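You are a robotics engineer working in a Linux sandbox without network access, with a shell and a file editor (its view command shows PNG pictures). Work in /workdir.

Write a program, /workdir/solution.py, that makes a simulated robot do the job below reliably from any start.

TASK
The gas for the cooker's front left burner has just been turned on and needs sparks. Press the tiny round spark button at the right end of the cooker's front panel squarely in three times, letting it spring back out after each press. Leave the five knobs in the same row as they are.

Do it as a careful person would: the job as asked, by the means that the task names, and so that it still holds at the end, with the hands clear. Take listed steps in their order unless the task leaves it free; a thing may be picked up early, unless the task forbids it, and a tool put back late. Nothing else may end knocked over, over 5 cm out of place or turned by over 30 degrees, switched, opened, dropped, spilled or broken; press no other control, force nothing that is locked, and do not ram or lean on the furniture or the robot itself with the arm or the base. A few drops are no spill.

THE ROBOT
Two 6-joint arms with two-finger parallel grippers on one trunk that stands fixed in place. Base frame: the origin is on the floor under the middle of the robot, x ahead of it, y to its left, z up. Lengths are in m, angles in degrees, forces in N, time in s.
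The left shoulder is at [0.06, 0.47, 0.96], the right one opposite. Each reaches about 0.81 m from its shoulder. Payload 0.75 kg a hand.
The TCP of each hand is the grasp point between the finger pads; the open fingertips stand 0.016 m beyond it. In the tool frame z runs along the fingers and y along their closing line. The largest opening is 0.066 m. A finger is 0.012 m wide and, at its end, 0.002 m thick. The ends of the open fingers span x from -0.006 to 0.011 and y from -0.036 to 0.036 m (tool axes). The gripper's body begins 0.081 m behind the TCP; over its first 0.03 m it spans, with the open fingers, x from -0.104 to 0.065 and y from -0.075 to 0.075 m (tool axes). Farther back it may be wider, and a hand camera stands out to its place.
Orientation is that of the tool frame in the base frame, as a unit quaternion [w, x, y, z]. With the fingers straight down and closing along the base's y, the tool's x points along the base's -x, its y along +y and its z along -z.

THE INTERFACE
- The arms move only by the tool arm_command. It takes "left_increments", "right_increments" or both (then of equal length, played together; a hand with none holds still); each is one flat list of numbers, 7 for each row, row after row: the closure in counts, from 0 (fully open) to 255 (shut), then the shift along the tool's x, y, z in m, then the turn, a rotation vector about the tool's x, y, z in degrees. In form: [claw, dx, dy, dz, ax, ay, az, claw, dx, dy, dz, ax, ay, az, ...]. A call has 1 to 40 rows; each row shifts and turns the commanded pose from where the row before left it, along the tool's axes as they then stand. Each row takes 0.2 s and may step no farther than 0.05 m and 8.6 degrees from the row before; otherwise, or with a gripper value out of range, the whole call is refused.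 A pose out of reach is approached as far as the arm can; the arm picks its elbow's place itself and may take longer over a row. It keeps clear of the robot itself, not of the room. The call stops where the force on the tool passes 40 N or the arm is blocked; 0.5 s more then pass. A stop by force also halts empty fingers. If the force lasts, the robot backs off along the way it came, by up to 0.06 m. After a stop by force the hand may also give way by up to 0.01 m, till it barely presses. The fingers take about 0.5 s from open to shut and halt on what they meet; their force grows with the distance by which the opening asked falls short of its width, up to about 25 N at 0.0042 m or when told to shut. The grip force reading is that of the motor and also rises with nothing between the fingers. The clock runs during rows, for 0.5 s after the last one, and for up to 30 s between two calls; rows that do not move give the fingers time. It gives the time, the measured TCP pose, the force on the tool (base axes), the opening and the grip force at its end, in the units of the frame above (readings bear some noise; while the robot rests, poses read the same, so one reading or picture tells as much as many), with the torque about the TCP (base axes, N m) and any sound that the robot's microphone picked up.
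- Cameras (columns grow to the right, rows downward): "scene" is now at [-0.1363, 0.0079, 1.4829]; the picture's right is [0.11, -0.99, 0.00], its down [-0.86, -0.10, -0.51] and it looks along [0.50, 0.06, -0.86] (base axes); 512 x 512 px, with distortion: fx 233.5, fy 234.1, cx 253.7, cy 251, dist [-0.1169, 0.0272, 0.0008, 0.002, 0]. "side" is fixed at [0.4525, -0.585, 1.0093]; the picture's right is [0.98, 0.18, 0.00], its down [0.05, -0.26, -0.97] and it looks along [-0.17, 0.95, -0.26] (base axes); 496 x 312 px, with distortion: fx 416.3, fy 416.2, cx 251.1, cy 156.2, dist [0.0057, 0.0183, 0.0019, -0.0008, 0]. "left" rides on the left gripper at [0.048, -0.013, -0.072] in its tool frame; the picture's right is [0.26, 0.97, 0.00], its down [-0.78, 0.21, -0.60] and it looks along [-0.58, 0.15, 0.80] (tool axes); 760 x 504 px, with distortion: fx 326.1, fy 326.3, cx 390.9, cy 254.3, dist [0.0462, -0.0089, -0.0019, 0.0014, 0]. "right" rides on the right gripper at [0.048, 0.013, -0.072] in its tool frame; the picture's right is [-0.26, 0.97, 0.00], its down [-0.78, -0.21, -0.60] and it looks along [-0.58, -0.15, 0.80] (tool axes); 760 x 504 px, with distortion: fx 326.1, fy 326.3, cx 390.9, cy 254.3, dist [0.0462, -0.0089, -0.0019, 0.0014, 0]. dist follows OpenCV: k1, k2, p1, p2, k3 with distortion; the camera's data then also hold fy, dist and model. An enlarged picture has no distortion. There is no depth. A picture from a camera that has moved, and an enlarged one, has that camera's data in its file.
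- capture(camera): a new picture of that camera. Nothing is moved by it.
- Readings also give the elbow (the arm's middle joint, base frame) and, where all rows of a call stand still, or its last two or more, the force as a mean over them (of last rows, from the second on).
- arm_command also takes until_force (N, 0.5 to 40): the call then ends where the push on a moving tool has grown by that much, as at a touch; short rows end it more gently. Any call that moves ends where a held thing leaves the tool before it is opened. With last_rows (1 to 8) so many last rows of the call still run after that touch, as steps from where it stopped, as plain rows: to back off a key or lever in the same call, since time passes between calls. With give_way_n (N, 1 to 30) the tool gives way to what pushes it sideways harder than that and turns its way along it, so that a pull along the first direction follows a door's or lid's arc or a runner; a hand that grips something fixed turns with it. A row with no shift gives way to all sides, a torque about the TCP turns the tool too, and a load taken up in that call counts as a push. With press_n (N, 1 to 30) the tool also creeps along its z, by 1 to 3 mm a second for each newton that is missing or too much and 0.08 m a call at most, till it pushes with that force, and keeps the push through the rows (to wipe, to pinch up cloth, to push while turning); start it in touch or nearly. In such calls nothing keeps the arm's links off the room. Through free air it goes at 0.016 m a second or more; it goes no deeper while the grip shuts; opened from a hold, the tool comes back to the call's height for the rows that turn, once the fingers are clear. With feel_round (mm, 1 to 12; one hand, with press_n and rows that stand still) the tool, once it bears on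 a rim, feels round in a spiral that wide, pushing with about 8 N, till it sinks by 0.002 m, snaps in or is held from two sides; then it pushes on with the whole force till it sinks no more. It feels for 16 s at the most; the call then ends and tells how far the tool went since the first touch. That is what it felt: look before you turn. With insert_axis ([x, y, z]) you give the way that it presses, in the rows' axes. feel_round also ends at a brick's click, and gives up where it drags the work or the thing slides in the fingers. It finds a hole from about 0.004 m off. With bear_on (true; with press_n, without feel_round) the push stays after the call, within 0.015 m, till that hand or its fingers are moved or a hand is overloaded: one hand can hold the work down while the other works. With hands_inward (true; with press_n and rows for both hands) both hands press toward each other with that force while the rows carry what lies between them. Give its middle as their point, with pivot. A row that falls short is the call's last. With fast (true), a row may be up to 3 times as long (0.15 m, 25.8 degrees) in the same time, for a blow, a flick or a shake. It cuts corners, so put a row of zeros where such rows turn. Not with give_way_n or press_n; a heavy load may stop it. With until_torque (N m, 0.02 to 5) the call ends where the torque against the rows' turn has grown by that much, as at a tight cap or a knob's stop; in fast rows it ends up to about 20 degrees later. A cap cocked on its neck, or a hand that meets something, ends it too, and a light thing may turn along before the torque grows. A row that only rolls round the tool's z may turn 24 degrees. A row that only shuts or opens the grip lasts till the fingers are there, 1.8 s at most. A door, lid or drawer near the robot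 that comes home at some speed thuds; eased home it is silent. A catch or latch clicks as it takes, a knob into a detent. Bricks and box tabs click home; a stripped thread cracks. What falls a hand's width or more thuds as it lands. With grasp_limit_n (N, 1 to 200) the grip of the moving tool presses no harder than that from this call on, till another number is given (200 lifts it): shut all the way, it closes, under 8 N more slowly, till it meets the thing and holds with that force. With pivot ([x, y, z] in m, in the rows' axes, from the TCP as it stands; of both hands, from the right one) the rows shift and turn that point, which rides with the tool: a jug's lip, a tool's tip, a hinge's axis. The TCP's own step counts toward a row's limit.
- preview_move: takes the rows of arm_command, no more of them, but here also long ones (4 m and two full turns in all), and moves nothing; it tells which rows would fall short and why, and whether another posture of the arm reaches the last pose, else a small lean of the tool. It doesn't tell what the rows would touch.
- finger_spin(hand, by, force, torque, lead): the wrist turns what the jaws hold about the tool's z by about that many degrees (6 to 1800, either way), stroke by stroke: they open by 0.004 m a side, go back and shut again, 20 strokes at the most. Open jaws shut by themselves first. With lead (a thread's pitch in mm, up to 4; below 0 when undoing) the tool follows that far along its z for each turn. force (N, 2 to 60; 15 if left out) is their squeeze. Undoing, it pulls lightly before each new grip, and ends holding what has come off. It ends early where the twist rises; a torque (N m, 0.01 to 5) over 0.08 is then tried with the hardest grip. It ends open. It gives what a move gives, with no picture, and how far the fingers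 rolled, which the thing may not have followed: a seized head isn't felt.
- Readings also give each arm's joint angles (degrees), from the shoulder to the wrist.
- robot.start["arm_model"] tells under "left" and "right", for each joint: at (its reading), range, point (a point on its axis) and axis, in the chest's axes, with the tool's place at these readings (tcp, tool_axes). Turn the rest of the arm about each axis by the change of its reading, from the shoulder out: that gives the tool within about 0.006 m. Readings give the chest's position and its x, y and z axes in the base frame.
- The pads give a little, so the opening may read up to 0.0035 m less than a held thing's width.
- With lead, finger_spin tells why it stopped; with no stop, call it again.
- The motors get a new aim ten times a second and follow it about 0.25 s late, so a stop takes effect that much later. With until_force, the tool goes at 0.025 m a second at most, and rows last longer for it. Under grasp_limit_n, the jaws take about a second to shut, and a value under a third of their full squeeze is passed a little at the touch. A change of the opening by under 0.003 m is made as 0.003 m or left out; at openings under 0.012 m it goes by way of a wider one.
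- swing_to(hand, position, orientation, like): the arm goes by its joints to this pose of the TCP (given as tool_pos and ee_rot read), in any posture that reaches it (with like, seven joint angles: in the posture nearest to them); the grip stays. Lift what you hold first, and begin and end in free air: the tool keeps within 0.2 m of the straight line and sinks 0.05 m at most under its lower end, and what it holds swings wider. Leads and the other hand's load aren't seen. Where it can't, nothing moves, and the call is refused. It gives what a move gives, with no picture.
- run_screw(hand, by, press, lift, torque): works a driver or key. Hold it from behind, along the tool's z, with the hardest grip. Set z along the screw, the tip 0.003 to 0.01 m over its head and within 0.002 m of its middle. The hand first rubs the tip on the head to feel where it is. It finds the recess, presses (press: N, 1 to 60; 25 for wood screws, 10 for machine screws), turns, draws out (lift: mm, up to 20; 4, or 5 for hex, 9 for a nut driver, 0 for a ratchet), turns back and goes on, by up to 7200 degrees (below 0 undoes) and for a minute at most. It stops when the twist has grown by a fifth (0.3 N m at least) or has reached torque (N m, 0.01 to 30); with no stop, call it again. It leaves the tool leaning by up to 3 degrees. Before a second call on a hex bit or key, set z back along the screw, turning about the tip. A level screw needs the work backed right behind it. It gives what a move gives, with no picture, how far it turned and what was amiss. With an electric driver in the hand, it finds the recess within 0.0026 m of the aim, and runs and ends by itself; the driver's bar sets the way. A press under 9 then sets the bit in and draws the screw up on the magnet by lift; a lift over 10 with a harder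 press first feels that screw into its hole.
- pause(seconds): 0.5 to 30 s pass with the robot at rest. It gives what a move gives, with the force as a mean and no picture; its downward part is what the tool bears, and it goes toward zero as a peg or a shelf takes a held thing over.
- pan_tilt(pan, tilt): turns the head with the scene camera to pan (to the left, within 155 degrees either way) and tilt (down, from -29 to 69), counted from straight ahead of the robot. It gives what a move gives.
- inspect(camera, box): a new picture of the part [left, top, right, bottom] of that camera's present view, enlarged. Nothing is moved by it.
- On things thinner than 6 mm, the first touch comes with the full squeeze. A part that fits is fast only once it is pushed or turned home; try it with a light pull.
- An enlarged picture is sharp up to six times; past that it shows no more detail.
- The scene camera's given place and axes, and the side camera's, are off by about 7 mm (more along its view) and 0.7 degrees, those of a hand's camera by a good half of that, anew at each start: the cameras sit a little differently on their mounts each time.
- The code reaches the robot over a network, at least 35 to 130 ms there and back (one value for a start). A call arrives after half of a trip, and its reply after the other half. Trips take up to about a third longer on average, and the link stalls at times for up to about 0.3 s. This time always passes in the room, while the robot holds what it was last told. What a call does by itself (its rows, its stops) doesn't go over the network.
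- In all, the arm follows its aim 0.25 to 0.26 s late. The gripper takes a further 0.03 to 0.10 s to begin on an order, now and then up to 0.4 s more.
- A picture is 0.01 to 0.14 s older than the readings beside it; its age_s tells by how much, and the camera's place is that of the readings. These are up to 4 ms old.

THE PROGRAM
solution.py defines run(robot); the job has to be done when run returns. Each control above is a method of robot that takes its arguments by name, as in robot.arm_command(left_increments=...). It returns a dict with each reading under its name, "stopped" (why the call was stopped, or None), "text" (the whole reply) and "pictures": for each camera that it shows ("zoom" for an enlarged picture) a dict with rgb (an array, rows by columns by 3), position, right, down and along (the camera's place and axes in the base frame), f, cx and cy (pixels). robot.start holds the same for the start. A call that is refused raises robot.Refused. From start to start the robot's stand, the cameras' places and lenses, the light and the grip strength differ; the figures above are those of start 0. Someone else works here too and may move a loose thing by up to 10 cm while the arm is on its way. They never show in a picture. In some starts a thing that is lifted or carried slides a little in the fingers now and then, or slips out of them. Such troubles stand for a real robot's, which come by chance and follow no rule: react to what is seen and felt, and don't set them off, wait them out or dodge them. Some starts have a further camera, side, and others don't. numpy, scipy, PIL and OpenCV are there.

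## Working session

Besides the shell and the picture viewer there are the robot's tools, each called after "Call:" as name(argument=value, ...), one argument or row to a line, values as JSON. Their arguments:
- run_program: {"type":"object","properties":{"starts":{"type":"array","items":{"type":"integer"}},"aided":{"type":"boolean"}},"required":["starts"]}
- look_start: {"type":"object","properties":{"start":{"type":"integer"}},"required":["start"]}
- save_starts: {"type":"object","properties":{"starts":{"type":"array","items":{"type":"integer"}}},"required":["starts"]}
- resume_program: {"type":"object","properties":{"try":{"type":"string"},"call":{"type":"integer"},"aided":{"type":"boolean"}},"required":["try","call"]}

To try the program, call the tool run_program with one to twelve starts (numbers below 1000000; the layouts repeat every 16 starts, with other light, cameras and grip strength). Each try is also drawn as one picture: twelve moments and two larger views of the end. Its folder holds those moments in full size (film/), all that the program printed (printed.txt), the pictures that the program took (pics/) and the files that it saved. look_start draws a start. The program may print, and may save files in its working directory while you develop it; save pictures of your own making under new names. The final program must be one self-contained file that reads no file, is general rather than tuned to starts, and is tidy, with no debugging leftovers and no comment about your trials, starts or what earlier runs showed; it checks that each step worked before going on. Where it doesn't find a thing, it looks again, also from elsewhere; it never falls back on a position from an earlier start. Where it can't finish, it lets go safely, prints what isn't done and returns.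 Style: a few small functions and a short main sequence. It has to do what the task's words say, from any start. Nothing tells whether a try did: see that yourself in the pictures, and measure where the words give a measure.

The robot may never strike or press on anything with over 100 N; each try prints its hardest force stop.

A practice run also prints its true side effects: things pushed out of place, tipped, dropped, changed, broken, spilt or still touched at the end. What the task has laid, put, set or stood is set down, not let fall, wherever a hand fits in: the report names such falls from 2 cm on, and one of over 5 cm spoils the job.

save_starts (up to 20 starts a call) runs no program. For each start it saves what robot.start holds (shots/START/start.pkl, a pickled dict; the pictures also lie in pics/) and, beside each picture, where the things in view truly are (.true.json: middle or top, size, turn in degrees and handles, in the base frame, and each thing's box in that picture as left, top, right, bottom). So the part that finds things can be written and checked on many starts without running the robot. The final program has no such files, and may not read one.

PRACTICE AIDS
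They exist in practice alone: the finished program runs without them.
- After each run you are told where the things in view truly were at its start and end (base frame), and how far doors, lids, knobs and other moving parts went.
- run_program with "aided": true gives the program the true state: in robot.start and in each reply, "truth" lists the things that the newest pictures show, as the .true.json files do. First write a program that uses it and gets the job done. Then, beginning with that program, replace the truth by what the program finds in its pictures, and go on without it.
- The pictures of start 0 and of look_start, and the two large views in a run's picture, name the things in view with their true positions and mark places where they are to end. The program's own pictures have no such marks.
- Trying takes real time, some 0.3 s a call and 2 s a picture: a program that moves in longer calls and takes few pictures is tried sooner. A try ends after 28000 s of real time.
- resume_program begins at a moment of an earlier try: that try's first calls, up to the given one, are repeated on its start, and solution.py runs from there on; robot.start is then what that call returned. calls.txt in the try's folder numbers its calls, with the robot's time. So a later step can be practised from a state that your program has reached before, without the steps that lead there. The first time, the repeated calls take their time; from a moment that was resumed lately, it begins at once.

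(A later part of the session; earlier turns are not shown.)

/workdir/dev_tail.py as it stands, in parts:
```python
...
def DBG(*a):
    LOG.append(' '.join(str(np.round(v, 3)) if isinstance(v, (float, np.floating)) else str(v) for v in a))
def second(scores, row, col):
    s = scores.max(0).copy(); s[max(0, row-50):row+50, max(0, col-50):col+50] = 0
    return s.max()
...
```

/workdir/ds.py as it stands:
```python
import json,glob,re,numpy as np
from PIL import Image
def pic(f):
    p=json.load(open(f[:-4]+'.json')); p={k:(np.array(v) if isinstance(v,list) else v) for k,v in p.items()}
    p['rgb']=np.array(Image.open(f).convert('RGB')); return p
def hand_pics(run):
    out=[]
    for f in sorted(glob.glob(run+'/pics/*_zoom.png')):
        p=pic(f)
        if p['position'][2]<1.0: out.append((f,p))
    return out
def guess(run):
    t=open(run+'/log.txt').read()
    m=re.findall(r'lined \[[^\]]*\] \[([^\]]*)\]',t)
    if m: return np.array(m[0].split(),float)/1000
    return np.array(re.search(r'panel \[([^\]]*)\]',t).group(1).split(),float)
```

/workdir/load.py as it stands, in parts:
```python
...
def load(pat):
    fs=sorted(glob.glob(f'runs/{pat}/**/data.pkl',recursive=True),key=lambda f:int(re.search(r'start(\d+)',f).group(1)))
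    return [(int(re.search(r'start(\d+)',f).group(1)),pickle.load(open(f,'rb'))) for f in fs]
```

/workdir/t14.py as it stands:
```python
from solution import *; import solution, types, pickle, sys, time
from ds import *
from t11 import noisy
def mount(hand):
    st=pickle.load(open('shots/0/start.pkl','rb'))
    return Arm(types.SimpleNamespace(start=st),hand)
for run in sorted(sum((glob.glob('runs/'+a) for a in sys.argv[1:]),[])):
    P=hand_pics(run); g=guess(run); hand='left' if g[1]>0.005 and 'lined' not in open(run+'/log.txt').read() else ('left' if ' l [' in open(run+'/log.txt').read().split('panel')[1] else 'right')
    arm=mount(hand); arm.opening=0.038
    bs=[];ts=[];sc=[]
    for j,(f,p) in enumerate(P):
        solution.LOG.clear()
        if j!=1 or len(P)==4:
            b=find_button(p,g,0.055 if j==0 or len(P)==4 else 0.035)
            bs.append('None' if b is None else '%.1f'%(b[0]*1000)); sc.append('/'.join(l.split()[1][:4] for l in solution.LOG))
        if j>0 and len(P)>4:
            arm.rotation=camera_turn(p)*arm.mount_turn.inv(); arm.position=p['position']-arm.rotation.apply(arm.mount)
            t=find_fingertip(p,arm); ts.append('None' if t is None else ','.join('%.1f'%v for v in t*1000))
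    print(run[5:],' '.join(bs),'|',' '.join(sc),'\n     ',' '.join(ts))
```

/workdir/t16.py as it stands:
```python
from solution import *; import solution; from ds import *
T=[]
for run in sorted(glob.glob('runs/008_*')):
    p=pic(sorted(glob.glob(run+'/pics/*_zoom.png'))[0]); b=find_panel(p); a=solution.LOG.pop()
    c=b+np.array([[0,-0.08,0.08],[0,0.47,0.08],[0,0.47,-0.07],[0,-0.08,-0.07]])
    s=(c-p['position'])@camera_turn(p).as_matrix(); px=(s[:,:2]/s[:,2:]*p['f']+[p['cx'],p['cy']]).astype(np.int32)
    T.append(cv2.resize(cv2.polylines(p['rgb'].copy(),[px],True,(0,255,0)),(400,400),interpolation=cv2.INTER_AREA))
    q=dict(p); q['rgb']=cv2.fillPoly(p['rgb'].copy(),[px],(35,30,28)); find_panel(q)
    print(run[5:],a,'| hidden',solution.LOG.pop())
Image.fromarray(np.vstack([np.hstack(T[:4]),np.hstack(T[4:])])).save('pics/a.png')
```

```bash
cd /workdir && cat > core.py <<'E'
"""Press the cooker's spark button three times.

The head camera finds the front panel. The hand camera then measures the button against the
fingertips, since the arm's own readings are too far off for so small a target. The shut fingers
go in along the button's axis, and a press counts when its click is heard.
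"""
import cv2
import numpy as np
from scipy import ndimage, signal
from scipy.spatial.transform import Rotation

PRESSES = 3
AHEAD, LEFT, UP = np.eye(3)

# The cooker's panel faces the robot. Its measures are in m, to the left of and above the button.
PANEL_Y, PANEL_Z = (-0.065, 0.455), (-0.055, 0.068)
KNOBS_Y = 0.085 + 0.07 * np.arange(5)
BUTTON_RADIUS, BUTTON_HEIGHT = 0.0078, 0.008

# Mixes of log RGB. Shadows hardly show in the tints; one lifts the button, the other sinks the fingers.
GREY = np.float32([1, 1, 1]) / 3
BUTTON_TINT, PANEL_TINT = np.float32([-1, 2, -1]), np.float32([3, 0, -2])

SIDE = {"left": 1, "right": -1}
OPEN, HALF_OPEN, SHUT = 0, 110, 255
FINGER_CORNER = np.array([0.006, 0.0, 0.016])  # the fingertips' corner nearest the camera, tool frame
CORNER_TO_TIP = np.array([-0.008, 0.0, 0.0])  # from there to the spot that meets the button
RUN_UP = np.array([-0.026, 0.0, 0.014])  # from the button to where each press begins
STAND_EDGE = 0.215  # with the wrist behind this x, a lowered forearm touches the robot's stand
FORCE_LIMIT = 36  # N as read, with the joints' friction


class NotDone(Exception):
    """A step failed, and the job can't go on."""


# Seeing

def camera_turn(pic):
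    return Rotation.from_matrix(np.column_stack([pic["right"], pic["down"], pic["along"]]))


def flat_view(pic, centre, half, res, right=-LEFT, down=-UP):
    """Log RGB of a picture resampled onto a plane, and the point that each sample lies at."""
    a, b = np.meshgrid(*(np.arange(-round(h / res), round(h / res) + 1) * res for h in half))
    points = centre + a[..., None] * right + b[..., None] * down
    seen = (points - pic["position"]) @ camera_turn(pic).as_matrix()
    pixels = (seen[..., :2] / seen[..., 2:] * pic["f"] + [pic["cx"], pic["cy"]]).astype(np.float32)
    colour = np.log(pic["rgb"].astype(np.float32) + 8)
    return cv2.remap(colour, pixels, None, cv2.INTER_LINEAR, borderMode=cv2.BORDER_REPLICATE), points


def ranged(pic, point, scale):
    """The point on the same line of sight at a multiple of its distance."""
    return pic["position"] + (point - pic["position"]) * scale


def match(view, pattern):
    return cv2.matchTemplate(view.astype(np.float32), pattern.astype(np.float32), cv2.TM_CCOEFF_NORMED)


def find_panel(pic, res=0.004):
    """Rough place of the button, from a light band with five knobs on it; None if there is none."""
    y, z = np.meshgrid(np.arange(0.48, -0.09, -res), np.arange(0.088, -0.075, -res))
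    band = ((PANEL_Y[0] < y) & (y < PANEL_Y[1]) & (z < PANEL_Z[1])) * np.where(z > PANEL_Z[0], 1, 0.5)
    knobs = sum(np.exp(-(np.hypot(y - k, z + 0.008) / 0.025) ** 2) for k in KNOBS_Y)
    inner = np.s_[12:-9, 12:-12]
    button_row, button_col = np.unravel_index(np.hypot(y, z).argmin(), y.shape)
    fits = []
    for x in np.arange(0.34, 0.68, res):
        centre = pic["position"] + pic["along"] * (x - pic["position"][0]) / pic["along"][0]
        view, points = flat_view(pic, centre, (0.7, 0.3), res)
        relief = ndimage.gaussian_filter(ndimage.gaussian_gradient_magnitude(view @ GREY, 0.7), 1)
        knob_fits = match(relief[inner], knobs[inner])
        _, band_fit, _, (col, row) = cv2.minMaxLoc(match(view @ GREY, band) * (knob_fits > 0.45))
        fits.append((band_fit, knob_fits[row, col], points[row + button_row, col + button_col]))
    band_fit, knob_fit, foot = max(fits, key=lambda fit: fit[0])
    DBG('panel', foot - BUTTON_HEIGHT * AHEAD, band_fit, knob_fit)
    return foot - BUTTON_HEIGHT * AHEAD if band_fit + knob_fit > 1.25 else None


def best_circle(scores, radii, spread):
    """Score, centre and interpolated radius of the best fit in a stack of score maps."""
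    _, row, col = np.unravel_index(scores.argmax(), scores.shape)
    weights = np.clip(scores[:, row, col] - scores.max() + spread, 0, None)
    return scores.max(), (row, col), np.average(radii, weights=weights)


def find_disc(pic, guess, reach, res=0.0002):
    """Rough place of the button, as a disc that is yellower than the panel; None if there is none."""
    view, points = flat_view(pic, guess, (reach, reach), res)
    view = cv2.GaussianBlur(view - np.median(view, axis=(0, 1)), (0, 0), 3)
    lit = np.clip(np.exp(view @ GREY) / 0.7, 0, 1) ** 2
    tint = np.clip(view @ BUTTON_TINT * lit, -0.02, 0.15)
    radii, scores = round(BUTTON_RADIUS / res) + np.arange(-11, 15, 2), []
    for radius in radii:
        half = radius + 14
        disc = np.clip(0.5 + (radius - np.hypot(*np.mgrid[-half:half + 1, -half:half + 1])) / 6, 0, 1)
        scores.append(np.pad(match(tint, disc), half))
    score, centre, radius = best_circle(np.array(scores), radii, 0.04)
    DBG('  disc', score, radius, second(np.array(scores), *centre))
    return ranged(pic, points[centre], BUTTON_RADIUS / (radius * res)) if score > 0.77 else None


def find_button(pic, guess, reach, res=0.0002):
    """Middle of the button's face, ranged by the size of its sharp rim; None if it doesn't show."""
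    rough = find_disc(pic, guess, reach)
    if rough is None:
        return None
    view, points = flat_view(pic, rough, (0.012, 0.012), res)
    detail = view @ GREY - ndimage.gaussian_filter(view @ GREY, 1.5)
    slope = ndimage.gaussian_filter(detail, 0.8, (0, 1)) + 1j * ndimage.gaussian_filter(detail, 0.8, (1, 0))
    edges = slope ** 2 / (np.abs(slope) ** 2 + (2 * np.median(np.abs(slope)) + 0.0005) ** 2)
    y, x = np.mgrid[-50:51, -50:51]
    radial = np.exp(-2j * np.arctan2(y, x))
    radii, scores = round(BUTTON_RADIUS / res) + np.arange(-5, 6), []
    for radius in radii:
        ring = np.exp(-0.5 * ((np.hypot(x, y) - radius) / 0.8) ** 2)
        scores.append(signal.fftconvolve(edges, radial * ring / ring.sum(), "valid").real)
    score, centre, radius = best_circle(np.array(scores), radii, 0.13)
    DBG('  rim', score, radius, np.array(centre) - 10)
    return ranged(pic, points[50:, 50:][centre], BUTTON_RADIUS / (radius * res)) if score > 0.35 else rough


def find_finger_corner(view):
    """Row and column of the inner corner of a dark finger that enters a view from its lower left."""
    labels, _ = ndimage.label(view < np.median(view[:60]) - 0.4)
    rows, cols = np.nonzero(labels == np.bincount(labels[labels > 0], minlength=2)[1:].argmax() + 1)
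    if len(rows) == 0:
        return None
    end = cols[rows < rows.min() + 4]
    DBG('  corner', rows.min(), end.max(), np.ptp(end))
    return (rows.min(), end.max()) if rows.min() > 0 and np.ptp(end) < 35 else None


def find_fingertip(pic, arm, res=0.0001):
    """Where the shut fingers will end (tool frame), from the parted ones; their gap gives the range."""
    x, y, _ = arm.rotation.as_matrix().T
    view, points = flat_view(pic, arm.position + arm.rotation.apply(FINGER_CORNER), (0.036, 0.015), res, y, -x)
    view = ndimage.gaussian_filter(view @ PANEL_TINT, 2)
    middle, corners = view.shape[1] // 2, []
    for half in np.s_[:, :middle], np.s_[:, :middle:-1]:
        corner = find_finger_corner(view[half])
        if corner is None:
            return None
        corners.append(points[half][corner])
    gap = corners[1] - corners[0]
    scale = arm.opening / np.linalg.norm(gap)
    DBG('  gap', gap @ x, scale)
    if abs(gap @ x) > 0.0015 or not 0.85 < scale < 1.15:
        return None
    return arm.rotation.inv().apply(ranged(pic, np.mean(corners, axis=0), scale) - arm.position) + CORNER_TO_TIP


# Moving

class Arm:
    """One arm: its latest readings, and moves of its fingertip."""

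    def __init__(self, robot, hand):
        self.robot, self.hand = robot, hand
        self.tip_offset = FINGER_CORNER + CORNER_TO_TIP
        self.clicks = 0
        self.read(robot.start)
        self.camera = robot.start["pictures"][hand]
        self.mount = self.rotation.inv().apply(self.camera["position"] - self.position)
        self.mount_turn = self.rotation.inv() * camera_turn(self.camera)

    @property
    def tip(self):
        return self.position + self.rotation.apply(self.tip_offset)

    def read(self, reply):
        self.position = np.array(reply[self.hand + "_tool_pos"])
        self.rotation = Rotation.from_quat(np.roll(reply[self.hand + "_ee_rot"], -1))
        self.opening = reply[self.hand + "_width"]
        self.force = np.linalg.norm(reply[self.hand + "_wrist_force"])
        self.stopped = reply["stopped"]
        self.clicks += any(line.startswith("heard") and "click" in line for line in reply["text"].splitlines())

    def command(self, rows):
        self.read(self.robot.arm_command(**{self.hand + "_increments": [float(v) for row in rows for v in row]}))

    def shift(self, by, claw):
        """A short step, given in the base's axes."""
        self.command([[claw, *self.rotation.inv().apply(by), 0, 0, 0]])

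    def go(self, tip, rotation, claw, step=0.03):
        """A straight move through free air."""
        way = tip - rotation.apply(self.tip_offset) - self.position
        turn = (self.rotation.inv() * rotation).as_rotvec(degrees=True)
        n = 1 + int(max(np.linalg.norm(way) / step, np.linalg.norm(turn) / 6))
        axes = [self.rotation * Rotation.from_rotvec(turn * i / n, degrees=True) for i in range(n)]
        self.command([[claw, *now.inv().apply(way / n), *turn / n] for now in axes])
        if self.stopped:
            raise NotDone(f"the {self.hand} arm was stopped on its way ({self.stopped})")

    def look(self, point):
        """An enlarged hand picture round a point; the pose is updated to that of the picture."""
        seen = self.mount_turn.inv().apply(self.rotation.inv().apply(point - self.position) - self.mount)
        pixel = seen[:2] / seen[2] * self.camera["f"] + [self.camera["cx"], self.camera["cy"]]
        half = np.array([150, 100])
        pixel = np.clip(pixel, half, self.camera["rgb"].shape[1::-1] - half).astype(int)
        reply = self.robot.inspect(camera=self.hand, box=np.r_[pixel - half, pixel + half].tolist())
        pic = reply["pictures"]["zoom"]
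        self.rotation = camera_turn(pic) * self.mount_turn.inv()
        self.position = pic["position"] - self.rotation.apply(self.mount)
        return pic


def facing(pitch, yaw=0):
    """Fingers ahead, tipped down by pitch and swung left by yaw, with the camera under them."""
    return Rotation.from_euler("ZY", [yaw, 90 + pitch], degrees=True)


def squarest(arm, tip, clearance, stroke=0.0):
    """The orientation nearest to straight ahead that reaches tip and a stroke beyond it.

    The shoulder's range and the edge of the robot's stand keep the hand from lying quite level.
    """
    model = arm.robot.start["arm_model"][arm.hand]
    shoulder, elbow, wrist = np.array(model["point"])[[1, 3, 5]]
    upper, fore, hand = np.linalg.norm([elbow - shoulder, wrist - elbow, model["tcp"] - wrist], axis=1)
    lowest = np.degrees(np.arcsin((elbow - shoulder)[2] / upper)) + model["at"][1] - model["range"][1][1]
    options = [facing(pitch, -SIDE[arm.hand] * yaw) for pitch in range(6, 76) for yaw in range(0, 13, 2)]
    for rotation in sorted(options, key=lambda option: -option.apply(UP)[0]):
        wrist_at = tip - rotation.apply(arm.tip_offset + hand * UP)
        span = wrist_at + stroke * AHEAD - shoulder - arm.robot.start["chest position"]
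        length = np.linalg.norm(span)
        if wrist_at[0] < STAND_EDGE + clearance or length > 0.97 * (upper + fore):
            continue
        bend = np.arccos((upper ** 2 + length ** 2 - fore ** 2) / (2 * upper * length))
        if np.degrees(np.arcsin(span[2] / length) + bend) > lowest + 2:
            return rotation
    raise NotDone(f"the {arm.hand} arm can't reach the button")


def creep(arm, button, forward, claw):
    """One step along the button's axis that also draws the fingertip toward that axis.

    The shoulder sticks when it reverses, so the step rises only as much as it can with that joint at rest.
    """
    _, left, up = 0.7 * (button - arm.tip)
    arm.shift([forward, np.clip(left, -0.004, 0.004), np.clip(up, -0.008, 0.6 * forward)], claw)


def astray(arm, button):
    """How far the fingertip is from the button's axis."""
    return np.linalg.norm((button - arm.tip)[1:])


# Steps

def park(arm):
    """Hand back and up, then out to its own side, clear of the cooker and of the head's view."""
    if arm.tip[2] < 0.8:
        arm.go(arm.tip + [-0.09, 0, 0.16], facing(65), SHUT)
    arm.go(np.array([0.31, arm.tip[1], 0.93]), facing(80), OPEN, 0.045)
    arm.go(np.array([0.27, 0.42 * SIDE[arm.hand], 0.96]), facing(90), OPEN, 0.045)


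def locate_panel(robot):
    """Turn the head until it sees the panel; gives the button's rough place."""
    scene = robot.start["pictures"]["scene"]
    middle = scene["rgb"].shape[0] // 2
    half = min(int(0.6 * scene["f"]), middle)
    for pan, tilt in (10, 50), (25, 45), (-10, 45), (10, 35), (10, 62):
        robot.pan_tilt(pan=pan, tilt=tilt)
        reply = robot.inspect(camera="scene", box=[middle - half, middle - half, middle + half, middle + half])
        button = find_panel(reply["pictures"]["zoom"])
        if button is not None:
            return button
    raise NotDone("the cooker's panel wasn't found")


def sight_button(arm, guess):
    """Bring the hand before the panel and find the button with its camera."""
    places = [guess + [-0.07, left, up] for left, up in ((0, 0.01), (0.025, 0.01), (-0.025, 0.01), (0, 0.04))]
    rotations = [squarest(arm, place, 0.045) for place in places]
    arm.go(guess + [-0.12, 0, 0.17], facing(65), OPEN)
    for place, rotation in zip(places, rotations):
        arm.go(place, rotation, OPEN)
        ahead = np.array([guess[0], place[1], guess[2]])
        button = find_button(arm.look(ahead), ahead, 0.06)
        if button is not None:
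            return button
    raise NotDone("the button wasn't found")


def look_again(arm, button):
    """The button's place from close by; where it doesn't show, from a little to each side."""
    for aside in None, [-0.004, 0.008, 0], [0, -0.016, 0], [0, 0.008, 0.012]:
        if aside:
            arm.shift(aside, OPEN)
        found = find_button(arm.look(button), button, 0.035)
        if found is not None:
            return found
    raise NotDone("the button was lost from view")


def measure_fingertip(arm, button):
    """Measure the fingers' ends against the bare panel above the button; gives the button's place anew."""
    for left, up in (0.004, 0.028), (0.004, 0.028), (0.012, 0.032), (0, 0.022):
        place = button + [-0.04, left, up]
        arm.go(place, squarest(arm, place, 0.035), HALF_OPEN, 0.015)
        tip_offset = find_fingertip(arm.look(arm.tip), arm)
        button = look_again(arm, button)
        if tip_offset is not None:
            arm.tip_offset = tip_offset
            return button
    raise NotDone("the fingertips weren't found in the hand's picture")


def back_off(arm, button, claw):
    """Draw the fingertip away from the button, to the run-up's beginning above its axis."""
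    for _ in range(8):
        back, _, up = button + RUN_UP - arm.tip
        if back > -0.005 and up < 0.006:
            return
        arm.shift([np.clip(back, -0.03, 0), 0, np.clip(up, 0, 0.02)], claw)
    raise NotDone("the finger didn't come away from the button")


def line_up(arm, button, gap=0.012):
    """Come down onto the button's axis just before it, and confirm that with a fresh picture."""
    for _ in range(4):
        back_off(arm, button, HALF_OPEN)
        for _ in range(12):
            spare = (button - arm.tip)[0] - gap
            if spare < 0.003 and astray(arm, button) < 0.002:
                break
            creep(arm, button, np.clip(spare, 0, 0.003), HALF_OPEN)
        button = look_again(arm, button)
        DBG('lined', (button - arm.tip) * 1000, button * 1000)
        if astray(arm, button) < 0.003 and (button - arm.tip)[0] > gap / 2:
            return button
    raise NotDone("the fingertip wouldn't settle before the button")


def press(arm, button):
    """Push in until the button clicks and is home, then draw back to let it spring out."""
    before = arm.clicks
    for _ in range(22):
        depth = (arm.tip - button)[0]
        creep(arm, button, 0.003 if depth < -0.005 else 0.002, SHUT)
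        if arm.stopped or arm.force > FORCE_LIMIT:
            break
        if arm.clicks > before:
            arm.shift(0.0035 * AHEAD, SHUT)
            break
        if depth > BUTTON_HEIGHT or astray(arm, button) > 0.0045:
            break
    back_off(arm, button, SHUT)


def spark(arm, guess):
    """Find the button near the guess and press it until it has clicked often enough."""
    button = measure_fingertip(arm, sight_button(arm, guess))
    arm.go(button + RUN_UP, squarest(arm, button - 0.02 * AHEAD, 0.025, stroke=0.024), HALF_OPEN, 0.01)
    button = look_again(arm, button)
    for _ in range(2 * PRESSES):
        button = line_up(arm, button)
        press(arm, button)
        if arm.clicks >= PRESSES:
            return
    raise NotDone("the button didn't click")


def run(robot):
    left, right = Arm(robot, "left"), Arm(robot, "right")
    arm = right
    try:
        park(left)
        park(right)
        guess = locate_panel(robot)
        arm = left if guess[1] > 0.015 else right  # near the middle, the arm away from the knobs
        spark(arm, guess)
        print(f"Pressed the spark button {arm.clicks} times.")
    except (NotDone, robot.Refused) as trouble:
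        print(f"Not done: {trouble}; {arm.clicks} of {PRESSES} presses were made.")
    try:
        park(arm)
    except (NotDone, robot.Refused) as trouble:
        print(f"The hand isn't back at its side: {trouble}.")
E
cat > build.sh <<'E'
if [ "$1" = dev ]; then cat core.py dev_tail.py > solution.py; else grep -v '^ *DBG(' core.py > solution.py; fi
E
sh build.sh dev; python t16.py; python t14.py '008_start1[035]'; python - <<'E'
import pickle,glob
print([ (round(d['left_tool_pos'][2],3),round(d['right_tool_pos'][2],3)) for d in (pickle.load(open(f,'rb')) for f in glob.glob('shots/*/start.pkl'))])
E
sh build.sh; grep -c DBG solution.py; python -m pyflakes solution.py; wc -l solution.py; awk 'length>120' solution.py
```

```text
008_start10 panel [0.468 0.043 0.721] 0.913 0.635 | hidden panel [0.62  0.189 0.545] 0.682 0.792
008_start11 panel [ 0.52  -0.066  0.728] 0.86 0.762 | hidden panel [0.648 0.028 0.593] 0.591 0.856
008_start12 panel [0.472 0.044 0.7  ] 0.882 0.715 | hidden panel [0.436 0.034 0.744] 0.613 0.515
008_start13 panel [ 0.528 -0.061  0.72 ] 0.788 0.727 | hidden panel [0.652 0.033 0.594] 0.483 0.878
008_start14 panel [ 0.52  -0.052  0.714] 0.8 0.74 | hidden panel [0.652 0.047 0.575] 0.624 0.845
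008_start15 panel [ 0.524 -0.053  0.727] 0.845 0.697 | hidden panel [0.644 0.041 0.606] 0.583 0.952
008_start17 panel [ 0.476 -0.005  0.717] 0.894 0.677 | hidden panel [0.64  0.132 0.531] 0.683 0.627
008_start8 panel [0.52  0.045 0.724] 0.884 0.666 | hidden panel [0.636 0.15  0.604] 0.536 0.605
008_start10 479.1 483.6 485.3 484.1 485.2 484.5 | 0.90/0.35 0.93/0.50 0.93/0.56 0.91/0.44 0.92/0.44 0.91/0.39 
      -2.2,3.3,21.7 -2.1,3.3,21.4 -2.1,3.3,21.4 -1.5,3.2,20.9 -2.2,3.3,22.0 -2.1,3.2,22.0
008_start13 516.4 514.7 514.1 514.9 514.7 514.3 | 0.93/0.66 0.93/0.69 0.92/0.68 0.91/0.68 0.92/0.68 0.91/0.68 
      1.0,-0.5,12.4 1.1,-0.5,12.2 1.0,-0.6,12.4 1.0,-0.5,12.4 0.9,-0.5,12.6 1.0,-0.6,12.4
008_start15 520.1 520.4 520.1 520.5 521.0 520.5 | 0.93/0.62 0.92/0.58 0.92/0.57 0.9/0.56 0.91/0.58 0.91/0.55 
      3.7,-3.2,15.1 3.8,-3.1,14.9 3.7,-3.3,15.3 3.7,-3.3,15.3 3.7,-3.3,15.3 3.7,-3.3,15.3
[(0.929, 0.869), (0.846, 0.902), (0.869, 0.888), (0.869, 0.908), (0.911, 0.892), (0.855, 0.928), (0.948, 0.946), (0.86, 0.914), (0.863, 0.861), (0.915, 0.948), (0.852, 0.872), (0.861, 0.942), (0.85, 0.903), (0.914, 0.886), (0.93, 0.864), (0.883, 0.914)]
0
378 solution.py
python3.13: No module named pyflakes
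```

```bash
cd /workdir && cat core.py && cat build.sh
```

```text
"""Press the cooker's spark button three times.

The head camera finds the front panel. The hand camera then measures the button against the
fingertips, since the arm's own readings are too far off for so small a target. The shut fingers
go in along the button's axis, and a press counts when its click is heard.
"""
import cv2
import numpy as np
from scipy import ndimage, signal
from scipy.spatial.transform import Rotation

PRESSES = 3
AHEAD, LEFT, UP = np.eye(3)

# The cooker's panel faces the robot. Its measures are in m, to the left of and above the button.
PANEL_Y, PANEL_Z = (-0.065, 0.455), (-0.055, 0.068)
KNOBS_Y = 0.085 + 0.07 * np.arange(5)
BUTTON_RADIUS, BUTTON_HEIGHT = 0.0078, 0.008

# Mixes of log RGB. Shadows hardly show in the tints; one lifts the button, the other sinks the fingers.
GREY = np.float32([1, 1, 1]) / 3
BUTTON_TINT, PANEL_TINT = np.float32([-1, 2, -1]), np.float32([3, 0, -2])

SIDE = {"left": 1, "right": -1}
OPEN, HALF_OPEN, SHUT = 0, 110, 255
FINGER_CORNER = np.array([0.006, 0.0, 0.016])  # the fingertips' corner nearest the camera, tool frame
CORNER_TO_TIP = np.array([-0.008, 0.0, 0.0])  # from there to the spot that meets the button
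RUN_UP = np.array([-0.026, 0.0, 0.014])  # from the button to where each press begins
STAND_EDGE = 0.215  # with the wrist behind this x, a lowered forearm touches the robot's stand
FORCE_LIMIT = 36  # N as read, with the joints' friction


class NotDone(Exception):
    """A step failed, and the job can't go on."""


# Seeing

def camera_turn(pic):
    return Rotation.from_matrix(np.column_stack([pic["right"], pic["down"], pic["along"]]))


def flat_view(pic, centre, half, res, right=-LEFT, down=-UP):
    """Log RGB of a picture resampled onto a plane, and the point that each sample lies at."""
    a, b = np.meshgrid(*(np.arange(-round(h / res), round(h / res) + 1) * res for h in half))
    points = centre + a[..., None] * right + b[..., None] * down
    seen = (points - pic["position"]) @ camera_turn(pic).as_matrix()
    pixels = (seen[..., :2] / seen[..., 2:] * pic["f"] + [pic["cx"], pic["cy"]]).astype(np.float32)
    colour = np.log(pic["rgb"].astype(np.float32) + 8)
    return cv2.remap(colour, pixels, None, cv2.INTER_LINEAR, borderMode=cv2.BORDER_REPLICATE), points


def ranged(pic, point, scale):
    """The point on the same line of sight at a multiple of its distance."""
    return pic["position"] + (point - pic["position"]) * scale


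def match(view, pattern):
    return cv2.matchTemplate(view.astype(np.float32), pattern.astype(np.float32), cv2.TM_CCOEFF_NORMED)


def find_panel(pic, res=0.004):
    """Rough place of the button, from a light band with five knobs on it; None if there is none."""
    y, z = np.meshgrid(np.arange(0.48, -0.09, -res), np.arange(0.088, -0.075, -res))
    band = ((PANEL_Y[0] < y) & (y < PANEL_Y[1]) & (z < PANEL_Z[1])) * np.where(z > PANEL_Z[0], 1, 0.5)
    knobs = sum(np.exp(-(np.hypot(y - k, z + 0.008) / 0.025) ** 2) for k in KNOBS_Y)
    inner = np.s_[12:-9, 12:-12]
    button_row, button_col = np.unravel_index(np.hypot(y, z).argmin(), y.shape)
    fits = []
    for x in np.arange(0.34, 0.68, res):
        centre = pic["position"] + pic["along"] * (x - pic["position"][0]) / pic["along"][0]
        view, points = flat_view(pic, centre, (0.7, 0.3), res)
        relief = ndimage.gaussian_filter(ndimage.gaussian_gradient_magnitude(view @ GREY, 0.7), 1)
        knob_fits = match(relief[inner], knobs[inner])
        _, band_fit, _, (col, row) = cv2.minMaxLoc(match(view @ GREY, band) * (knob_fits > 0.45))
        fits.append((band_fit, knob_fits[row, col], points[row + button_row, col + button_col]))
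    band_fit, knob_fit, foot = max(fits, key=lambda fit: fit[0])
    DBG('panel', foot - BUTTON_HEIGHT * AHEAD, band_fit, knob_fit)
    return foot - BUTTON_HEIGHT * AHEAD if band_fit + knob_fit > 1.25 else None


def best_circle(scores, radii, spread):
    """Score, centre and interpolated radius of the best fit in a stack of score maps."""
    _, row, col = np.unravel_index(scores.argmax(), scores.shape)
    weights = np.clip(scores[:, row, col] - scores.max() + spread, 0, None)
    return scores.max(), (row, col), np.average(radii, weights=weights)


def find_disc(pic, guess, reach, res=0.0002):
    """Rough place of the button, as a disc that is yellower than the panel; None if there is none."""
    view, points = flat_view(pic, guess, (reach, reach), res)
    view = cv2.GaussianBlur(view - np.median(view, axis=(0, 1)), (0, 0), 3)
    lit = np.clip(np.exp(view @ GREY) / 0.7, 0, 1) ** 2
    tint = np.clip(view @ BUTTON_TINT * lit, -0.02, 0.15)
    radii, scores = round(BUTTON_RADIUS / res) + np.arange(-11, 15, 2), []
    for radius in radii:
        half = radius + 14
        disc = np.clip(0.5 + (radius - np.hypot(*np.mgrid[-half:half + 1, -half:half + 1])) / 6, 0, 1)
        scores.append(np.pad(match(tint, disc), half))
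    score, centre, radius = best_circle(np.array(scores), radii, 0.04)
    DBG('  disc', score, radius, second(np.array(scores), *centre))
    return ranged(pic, points[centre], BUTTON_RADIUS / (radius * res)) if score > 0.77 else None


def find_button(pic, guess, reach, res=0.0002):
    """Middle of the button's face, ranged by the size of its sharp rim; None if it doesn't show."""
    rough = find_disc(pic, guess, reach)
    if rough is None:
        return None
    view, points = flat_view(pic, rough, (0.012, 0.012), res)
    detail = view @ GREY - ndimage.gaussian_filter(view @ GREY, 1.5)
    slope = ndimage.gaussian_filter(detail, 0.8, (0, 1)) + 1j * ndimage.gaussian_filter(detail, 0.8, (1, 0))
    edges = slope ** 2 / (np.abs(slope) ** 2 + (2 * np.median(np.abs(slope)) + 0.0005) ** 2)
    y, x = np.mgrid[-50:51, -50:51]
    radial = np.exp(-2j * np.arctan2(y, x))
    radii, scores = round(BUTTON_RADIUS / res) + np.arange(-5, 6), []
    for radius in radii:
        ring = np.exp(-0.5 * ((np.hypot(x, y) - radius) / 0.8) ** 2)
        scores.append(signal.fftconvolve(edges, radial * ring / ring.sum(), "valid").real)
    score, centre, radius = best_circle(np.array(scores), radii, 0.13)
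    DBG('  rim', score, radius, np.array(centre) - 10)
    return ranged(pic, points[50:, 50:][centre], BUTTON_RADIUS / (radius * res)) if score > 0.35 else rough


def find_finger_corner(view):
    """Row and column of the inner corner of a dark finger that enters a view from its lower left."""
    labels, _ = ndimage.label(view < np.median(view[:60]) - 0.4)
    rows, cols = np.nonzero(labels == np.bincount(labels[labels > 0], minlength=2)[1:].argmax() + 1)
    if len(rows) == 0:
        return None
    end = cols[rows < rows.min() + 4]
    DBG('  corner', rows.min(), end.max(), np.ptp(end))
    return (rows.min(), end.max()) if rows.min() > 0 and np.ptp(end) < 35 else None


def find_fingertip(pic, arm, res=0.0001):
    """Where the shut fingers will end (tool frame), from the parted ones; their gap gives the range."""
    x, y, _ = arm.rotation.as_matrix().T
    view, points = flat_view(pic, arm.position + arm.rotation.apply(FINGER_CORNER), (0.036, 0.015), res, y, -x)
    view = ndimage.gaussian_filter(view @ PANEL_TINT, 2)
    middle, corners = view.shape[1] // 2, []
    for half in np.s_[:, :middle], np.s_[:, :middle:-1]:
        corner = find_finger_corner(view[half])
        if corner is None:
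            return None
        corners.append(points[half][corner])
    gap = corners[1] - corners[0]
    scale = arm.opening / np.linalg.norm(gap)
    DBG('  gap', gap @ x, scale)
    if abs(gap @ x) > 0.0015 or not 0.85 < scale < 1.15:
        return None
    return arm.rotation.inv().apply(ranged(pic, np.mean(corners, axis=0), scale) - arm.position) + CORNER_TO_TIP


# Moving

class Arm:
    """One arm: its latest readings, and moves of its fingertip."""

    def __init__(self, robot, hand):
        self.robot, self.hand = robot, hand
        self.tip_offset = FINGER_CORNER + CORNER_TO_TIP
        self.clicks = 0
        self.read(robot.start)
        self.camera = robot.start["pictures"][hand]
        self.mount = self.rotation.inv().apply(self.camera["position"] - self.position)
        self.mount_turn = self.rotation.inv() * camera_turn(self.camera)

    @property
    def tip(self):
        return self.position + self.rotation.apply(self.tip_offset)

    def read(self, reply):
        self.position = np.array(reply[self.hand + "_tool_pos"])
        self.rotation = Rotation.from_quat(np.roll(reply[self.hand + "_ee_rot"], -1))
        self.opening = reply[self.hand + "_width"]
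        self.force = np.linalg.norm(reply[self.hand + "_wrist_force"])
        self.stopped = reply["stopped"]
        self.clicks += any(line.startswith("heard") and "click" in line for line in reply["text"].splitlines())

    def command(self, rows):
        self.read(self.robot.arm_command(**{self.hand + "_increments": [float(v) for row in rows for v in row]}))

    def shift(self, by, claw):
        """A short step, given in the base's axes."""
        self.command([[claw, *self.rotation.inv().apply(by), 0, 0, 0]])

    def go(self, tip, rotation, claw, step=0.03):
        """A straight move through free air."""
        way = tip - rotation.apply(self.tip_offset) - self.position
        turn = (self.rotation.inv() * rotation).as_rotvec(degrees=True)
        n = 1 + int(max(np.linalg.norm(way) / step, np.linalg.norm(turn) / 6))
        axes = [self.rotation * Rotation.from_rotvec(turn * i / n, degrees=True) for i in range(n)]
        self.command([[claw, *now.inv().apply(way / n), *turn / n] for now in axes])
        if self.stopped:
            raise NotDone(f"the {self.hand} arm was stopped on its way ({self.stopped})")

    def look(self, point):
        """An enlarged hand picture round a point; the pose is updated to that of the picture."""
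        seen = self.mount_turn.inv().apply(self.rotation.inv().apply(point - self.position) - self.mount)
        pixel = seen[:2] / seen[2] * self.camera["f"] + [self.camera["cx"], self.camera["cy"]]
        half = np.array([150, 100])
        pixel = np.clip(pixel, half, self.camera["rgb"].shape[1::-1] - half).astype(int)
        reply = self.robot.inspect(camera=self.hand, box=np.r_[pixel - half, pixel + half].tolist())
        pic = reply["pictures"]["zoom"]
        self.rotation = camera_turn(pic) * self.mount_turn.inv()
        self.position = pic["position"] - self.rotation.apply(self.mount)
        return pic


def facing(pitch, yaw=0):
    """Fingers ahead, tipped down by pitch and swung left by yaw, with the camera under them."""
    return Rotation.from_euler("ZY", [yaw, 90 + pitch], degrees=True)


def squarest(arm, tip, clearance, stroke=0.0):
    """The orientation nearest to straight ahead that reaches tip and a stroke beyond it.

    The shoulder's range and the edge of the robot's stand keep the hand from lying quite level.
    """
    model = arm.robot.start["arm_model"][arm.hand]
    shoulder, elbow, wrist = np.array(model["point"])[[1, 3, 5]]
    upper, fore, hand = np.linalg.norm([elbow - shoulder, wrist - elbow, model["tcp"] - wrist], axis=1)
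    lowest = np.degrees(np.arcsin((elbow - shoulder)[2] / upper)) + model["at"][1] - model["range"][1][1]
    options = [facing(pitch, -SIDE[arm.hand] * yaw) for pitch in range(6, 76) for yaw in range(0, 13, 2)]
    for rotation in sorted(options, key=lambda option: -option.apply(UP)[0]):
        wrist_at = tip - rotation.apply(arm.tip_offset + hand * UP)
        span = wrist_at + stroke * AHEAD - shoulder - arm.robot.start["chest position"]
        length = np.linalg.norm(span)
        if wrist_at[0] < STAND_EDGE + clearance or length > 0.97 * (upper + fore):
            continue
        bend = np.arccos((upper ** 2 + length ** 2 - fore ** 2) / (2 * upper * length))
        if np.degrees(np.arcsin(span[2] / length) + bend) > lowest + 2:
            return rotation
    raise NotDone(f"the {arm.hand} arm can't reach the button")


def creep(arm, button, forward, claw):
    """One step along the button's axis that also draws the fingertip toward that axis.

    The shoulder sticks when it reverses, so the step rises only as much as it can with that joint at rest.
    """
    _, left, up = 0.7 * (button - arm.tip)
    arm.shift([forward, np.clip(left, -0.004, 0.004), np.clip(up, -0.008, 0.6 * forward)], claw)


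def astray(arm, button):
    """How far the fingertip is from the button's axis."""
    return np.linalg.norm((button - arm.tip)[1:])


# Steps

def park(arm):
    """Hand back and up, then out to its own side, clear of the cooker and of the head's view."""
    if arm.tip[2] < 0.8:
        arm.go(arm.tip + [-0.09, 0, 0.16], facing(65), SHUT)
    arm.go(np.array([0.31, arm.tip[1], 0.93]), facing(80), OPEN, 0.045)
    arm.go(np.array([0.27, 0.42 * SIDE[arm.hand], 0.96]), facing(90), OPEN, 0.045)


def locate_panel(robot):
    """Turn the head until it sees the panel; gives the button's rough place."""
    scene = robot.start["pictures"]["scene"]
    middle = scene["rgb"].shape[0] // 2
    half = min(int(0.6 * scene["f"]), middle)
    for pan, tilt in (10, 50), (25, 45), (-10, 45), (10, 35), (10, 62):
        robot.pan_tilt(pan=pan, tilt=tilt)
        reply = robot.inspect(camera="scene", box=[middle - half, middle - half, middle + half, middle + half])
        button = find_panel(reply["pictures"]["zoom"])
        if button is not None:
            return button
    raise NotDone("the cooker's panel wasn't found")


def sight_button(arm, guess):
    """Bring the hand before the panel and find the button with its camera."""
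    places = [guess + [-0.07, left, up] for left, up in ((0, 0.01), (0.025, 0.01), (-0.025, 0.01), (0, 0.04))]
    rotations = [squarest(arm, place, 0.045) for place in places]
    arm.go(guess + [-0.12, 0, 0.17], facing(65), OPEN)
    for place, rotation in zip(places, rotations):
        arm.go(place, rotation, OPEN)
        ahead = np.array([guess[0], place[1], guess[2]])
        button = find_button(arm.look(ahead), ahead, 0.06)
        if button is not None:
            return button
    raise NotDone("the button wasn't found")


def look_again(arm, button):
    """The button's place from close by; where it doesn't show, from a little to each side."""
    for aside in None, [-0.004, 0.008, 0], [0, -0.016, 0], [0, 0.008, 0.012]:
        if aside:
            arm.shift(aside, OPEN)
        found = find_button(arm.look(button), button, 0.035)
        if found is not None:
            return found
    raise NotDone("the button was lost from view")


def measure_fingertip(arm, button):
    """Measure the fingers' ends against the bare panel above the button; gives the button's place anew."""
    for left, up in (0.004, 0.028), (0.004, 0.028), (0.012, 0.032), (0, 0.022):
        place = button + [-0.04, left, up]
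        arm.go(place, squarest(arm, place, 0.035), HALF_OPEN, 0.015)
        tip_offset = find_fingertip(arm.look(arm.tip), arm)
        button = look_again(arm, button)
        if tip_offset is not None:
            arm.tip_offset = tip_offset
            return button
    raise NotDone("the fingertips weren't found in the hand's picture")


def back_off(arm, button, claw):
    """Draw the fingertip away from the button, to the run-up's beginning above its axis."""
    for _ in range(8):
        back, _, up = button + RUN_UP - arm.tip
        if back > -0.005 and up < 0.006:
            return
        arm.shift([np.clip(back, -0.03, 0), 0, np.clip(up, 0, 0.02)], claw)
    raise NotDone("the finger didn't come away from the button")


def line_up(arm, button, gap=0.012):
    """Come down onto the button's axis just before it, and confirm that with a fresh picture."""
    for _ in range(4):
        back_off(arm, button, HALF_OPEN)
        for _ in range(12):
            spare = (button - arm.tip)[0] - gap
            if spare < 0.003 and astray(arm, button) < 0.002:
                break
            creep(arm, button, np.clip(spare, 0, 0.003), HALF_OPEN)
        button = look_again(arm, button)
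        DBG('lined', (button - arm.tip) * 1000, button * 1000)
        if astray(arm, button) < 0.003 and (button - arm.tip)[0] > gap / 2:
            return button
    raise NotDone("the fingertip wouldn't settle before the button")


def press(arm, button):
    """Push in until the button clicks and is home, then draw back to let it spring out."""
    before = arm.clicks
    for _ in range(22):
        depth = (arm.tip - button)[0]
        creep(arm, button, 0.003 if depth < -0.005 else 0.002, SHUT)
        if arm.stopped or arm.force > FORCE_LIMIT:
            break
        if arm.clicks > before:
            arm.shift(0.0035 * AHEAD, SHUT)
            break
        if depth > BUTTON_HEIGHT or astray(arm, button) > 0.0045:
            break
    back_off(arm, button, SHUT)


def spark(arm, guess):
    """Find the button near the guess and press it until it has clicked often enough."""
    button = measure_fingertip(arm, sight_button(arm, guess))
    arm.go(button + RUN_UP, squarest(arm, button - 0.02 * AHEAD, 0.025, stroke=0.024), HALF_OPEN, 0.01)
    button = look_again(arm, button)
    for _ in range(2 * PRESSES):
        button = line_up(arm, button)
        press(arm, button)
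        if arm.clicks >= PRESSES:
            return
    raise NotDone("the button didn't click")


def run(robot):
    left, right = Arm(robot, "left"), Arm(robot, "right")
    arm = right
    try:
        park(left)
        park(right)
        guess = locate_panel(robot)
        arm = left if guess[1] > 0.015 else right  # near the middle, the arm away from the knobs
        spark(arm, guess)
        print(f"Pressed the spark button {arm.clicks} times.")
    except (NotDone, robot.Refused) as trouble:
        print(f"Not done: {trouble}; {arm.clicks} of {PRESSES} presses were made.")
    try:
        park(arm)
    except (NotDone, robot.Refused) as trouble:
        print(f"The hand isn't back at its side: {trouble}.")
if [ "$1" = dev ]; then cat core.py dev_tail.py > solution.py; else grep -v '^ *DBG(' core.py > solution.py; fi
```

```bash
cd /workdir && python - <<'E'
s=open('core.py').read()
old=s[s.index("        fits.append((band_fit, knob_fits[row, col]"):s.index("def best_circle")]
new='''        fits.append((band_fit, points[row + button_row, col + button_col]))
    band_fit, foot = max(fits, key=lambda fit: fit[0])
    DBG('panel', foot - BUTTON_HEIGHT * AHEAD, band_fit, 0.0)
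    return foot - BUTTON_HEIGHT * AHEAD if band_fit > 0.7 else None


'''
s=s.replace(old,new)
open('core.py','w').write(s)
E
cat dev_tail.py; cat stats.py; sh build.sh dev; python t16.py 2>&1 | tail -30
```

```text
# ---- development logging
np.set_printoptions(precision=3, suppress=True, linewidth=200)
LOG = []
def DBG(*a):
    LOG.append(' '.join(str(np.round(v, 3)) if isinstance(v, (float, np.floating)) else str(v) for v in a))
def second(scores, row, col):
    s = scores.max(0).copy(); s[max(0, row-50):row+50, max(0, col-50):col+50] = 0
    return s.max()
STATE = {'b': None}
_read, _creep, _run, _press = Arm.read, creep, run, press
def read(self, reply):
    _read(self, reply)
    h = self.hand
    extra = [l for l in reply['text'].split('\n') if not l.startswith(('left', 'right', 'chest', 'head', 'time'))]
    now = [t['now'] for t in reply.get('truth', []) if t['name'] == 'spark button']
    z = self.rotation.apply(UP)
    wx = (self.position - 0.2 * z)[0]
    rel = ((self.tip - STATE['b']) * 1000).round(1) if STATE['b'] is not None else self.tip
    DBG(f"{reply['time_s']:5.1f}", h[0], rel, 'F', reply[h + '_wrist_force'], 'q', reply[h + '_joint angles'][1], 'tilt %.1f' % np.degrees(np.arccos(z[0])), 'wx %.3f' % wx, 'w', self.opening, now or '', extra or '')
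Arm.read = read
def creep(arm, button, forward, claw):
    STATE['b'] = button
    _creep(arm, button, forward, claw)
def press(arm, button):
    STATE['b'] = button
    DBG('PRESS', arm.tip_offset * 1000)
    _press(arm, button)
def run(robot):
    try:
        _run(robot)
    finally:
        open('log.txt', 'w').write('\n'.join(LOG) + '\n')
import sys,re,glob,numpy as np
for run in sorted(sum((glob.glob('runs/'+a) for a in sys.argv[1:]),[]),key=lambda r:int(r.split('start')[1])):
    L=open(run+'/log.txt').read().split('\n')
    out=[];cur=None;odd=[];wx=[];q=[]
    for l in L:
        if l.startswith('PRESS'): cur=[];out.append(cur)
        m=re.match(r'\s*([\d.]+) ([lr]) \[([^\]]*)\] F \[([^\]]*)\] q (\S+) tilt (\S+) wx (\S+) w (\S+) ?(\[[-\d.e]+\])? ?(.*)',l)
        if not m: continue
        p=np.array(m[3].split(),float);F=np.linalg.norm(np.array(m[4].split(','),float));now=float(m[9][1:-1])*1000 if m[9] else 0
        q.append(float(m[5]))
        if float(m[6])<30: wx.append(float(m[7]))
        e=m[10].replace("['heard: click']",'').strip()
        if e: odd.append((m[1],e))
        if cur is not None: cur.append((p,F,now,'click' in m[10],float(m[6])))
        elif now>0.05: odd.append((m[1],'early touch'))
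    o=''
    for c in out:
        k=[i for i,r in enumerate(c) if r[3]]
        if not k: o+=' | NOCLICK max now %.1f'%max(r[2] for r in c); continue
        k=k[0]; touch=[r for r in c[:k+1] if r[0][0]>c[k][0][0]-3.2]
        o+=' | x%+.1f lat%.1f F%.0f/%.0f now%.1f'%(c[k][0][0]-2.5,max(np.hypot(*r[0][1:]) for r in touch),c[k][1],c[k+1][1],max(r[2] for r in c)); tilt=c[k][4]
    t='\n'.join(L); f=lambda n,i=1:[float(l.split()[i]) for l in L if l.strip().startswith(n)]
    pan=[l.split(']')[1].split() for l in L if l.startswith('panel')]
    print(run.split('start')[1],m and '' or '',o,'| t%.0f q%.1f wx%.3f'%(tilt,max(q),min(wx)) if out else '','disc%.2f rim%.2f'%(min(f('disc') or [0]),min(f('rim') or [0])),'pan',*['/'.join(p) for p in pan],'tips',t.count('corner')//2,'lined',t.count('lined'),odd or '')
008_start10 panel [0.468 0.043 0.721] 0.913 0.0 | hidden panel [0.62  0.189 0.545] 0.682 0.0
008_start11 panel [ 0.52  -0.066  0.728] 0.86 0.0 | hidden panel [0.648 0.028 0.593] 0.591 0.0
008_start12 panel [0.472 0.044 0.7  ] 0.882 0.0 | hidden panel [0.436 0.034 0.744] 0.613 0.0
008_start13 panel [ 0.528 -0.061  0.72 ] 0.788 0.0 | hidden panel [0.652 0.033 0.594] 0.483 0.0
008_start14 panel [ 0.52  -0.052  0.714] 0.8 0.0 | hidden panel [0.652 0.047 0.575] 0.624 0.0
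008_start15 panel [ 0.524 -0.053  0.727] 0.845 0.0 | hidden panel [0.644 0.041 0.606] 0.583 0.0
008_start17 panel [ 0.476 -0.005  0.717] 0.894 0.0 | hidden panel [0.64  0.132 0.531] 0.683 0.0
008_start8 panel [0.52  0.045 0.724] 0.884 0.0 | hidden panel [0.636 0.15  0.604] 0.536 0.0
```

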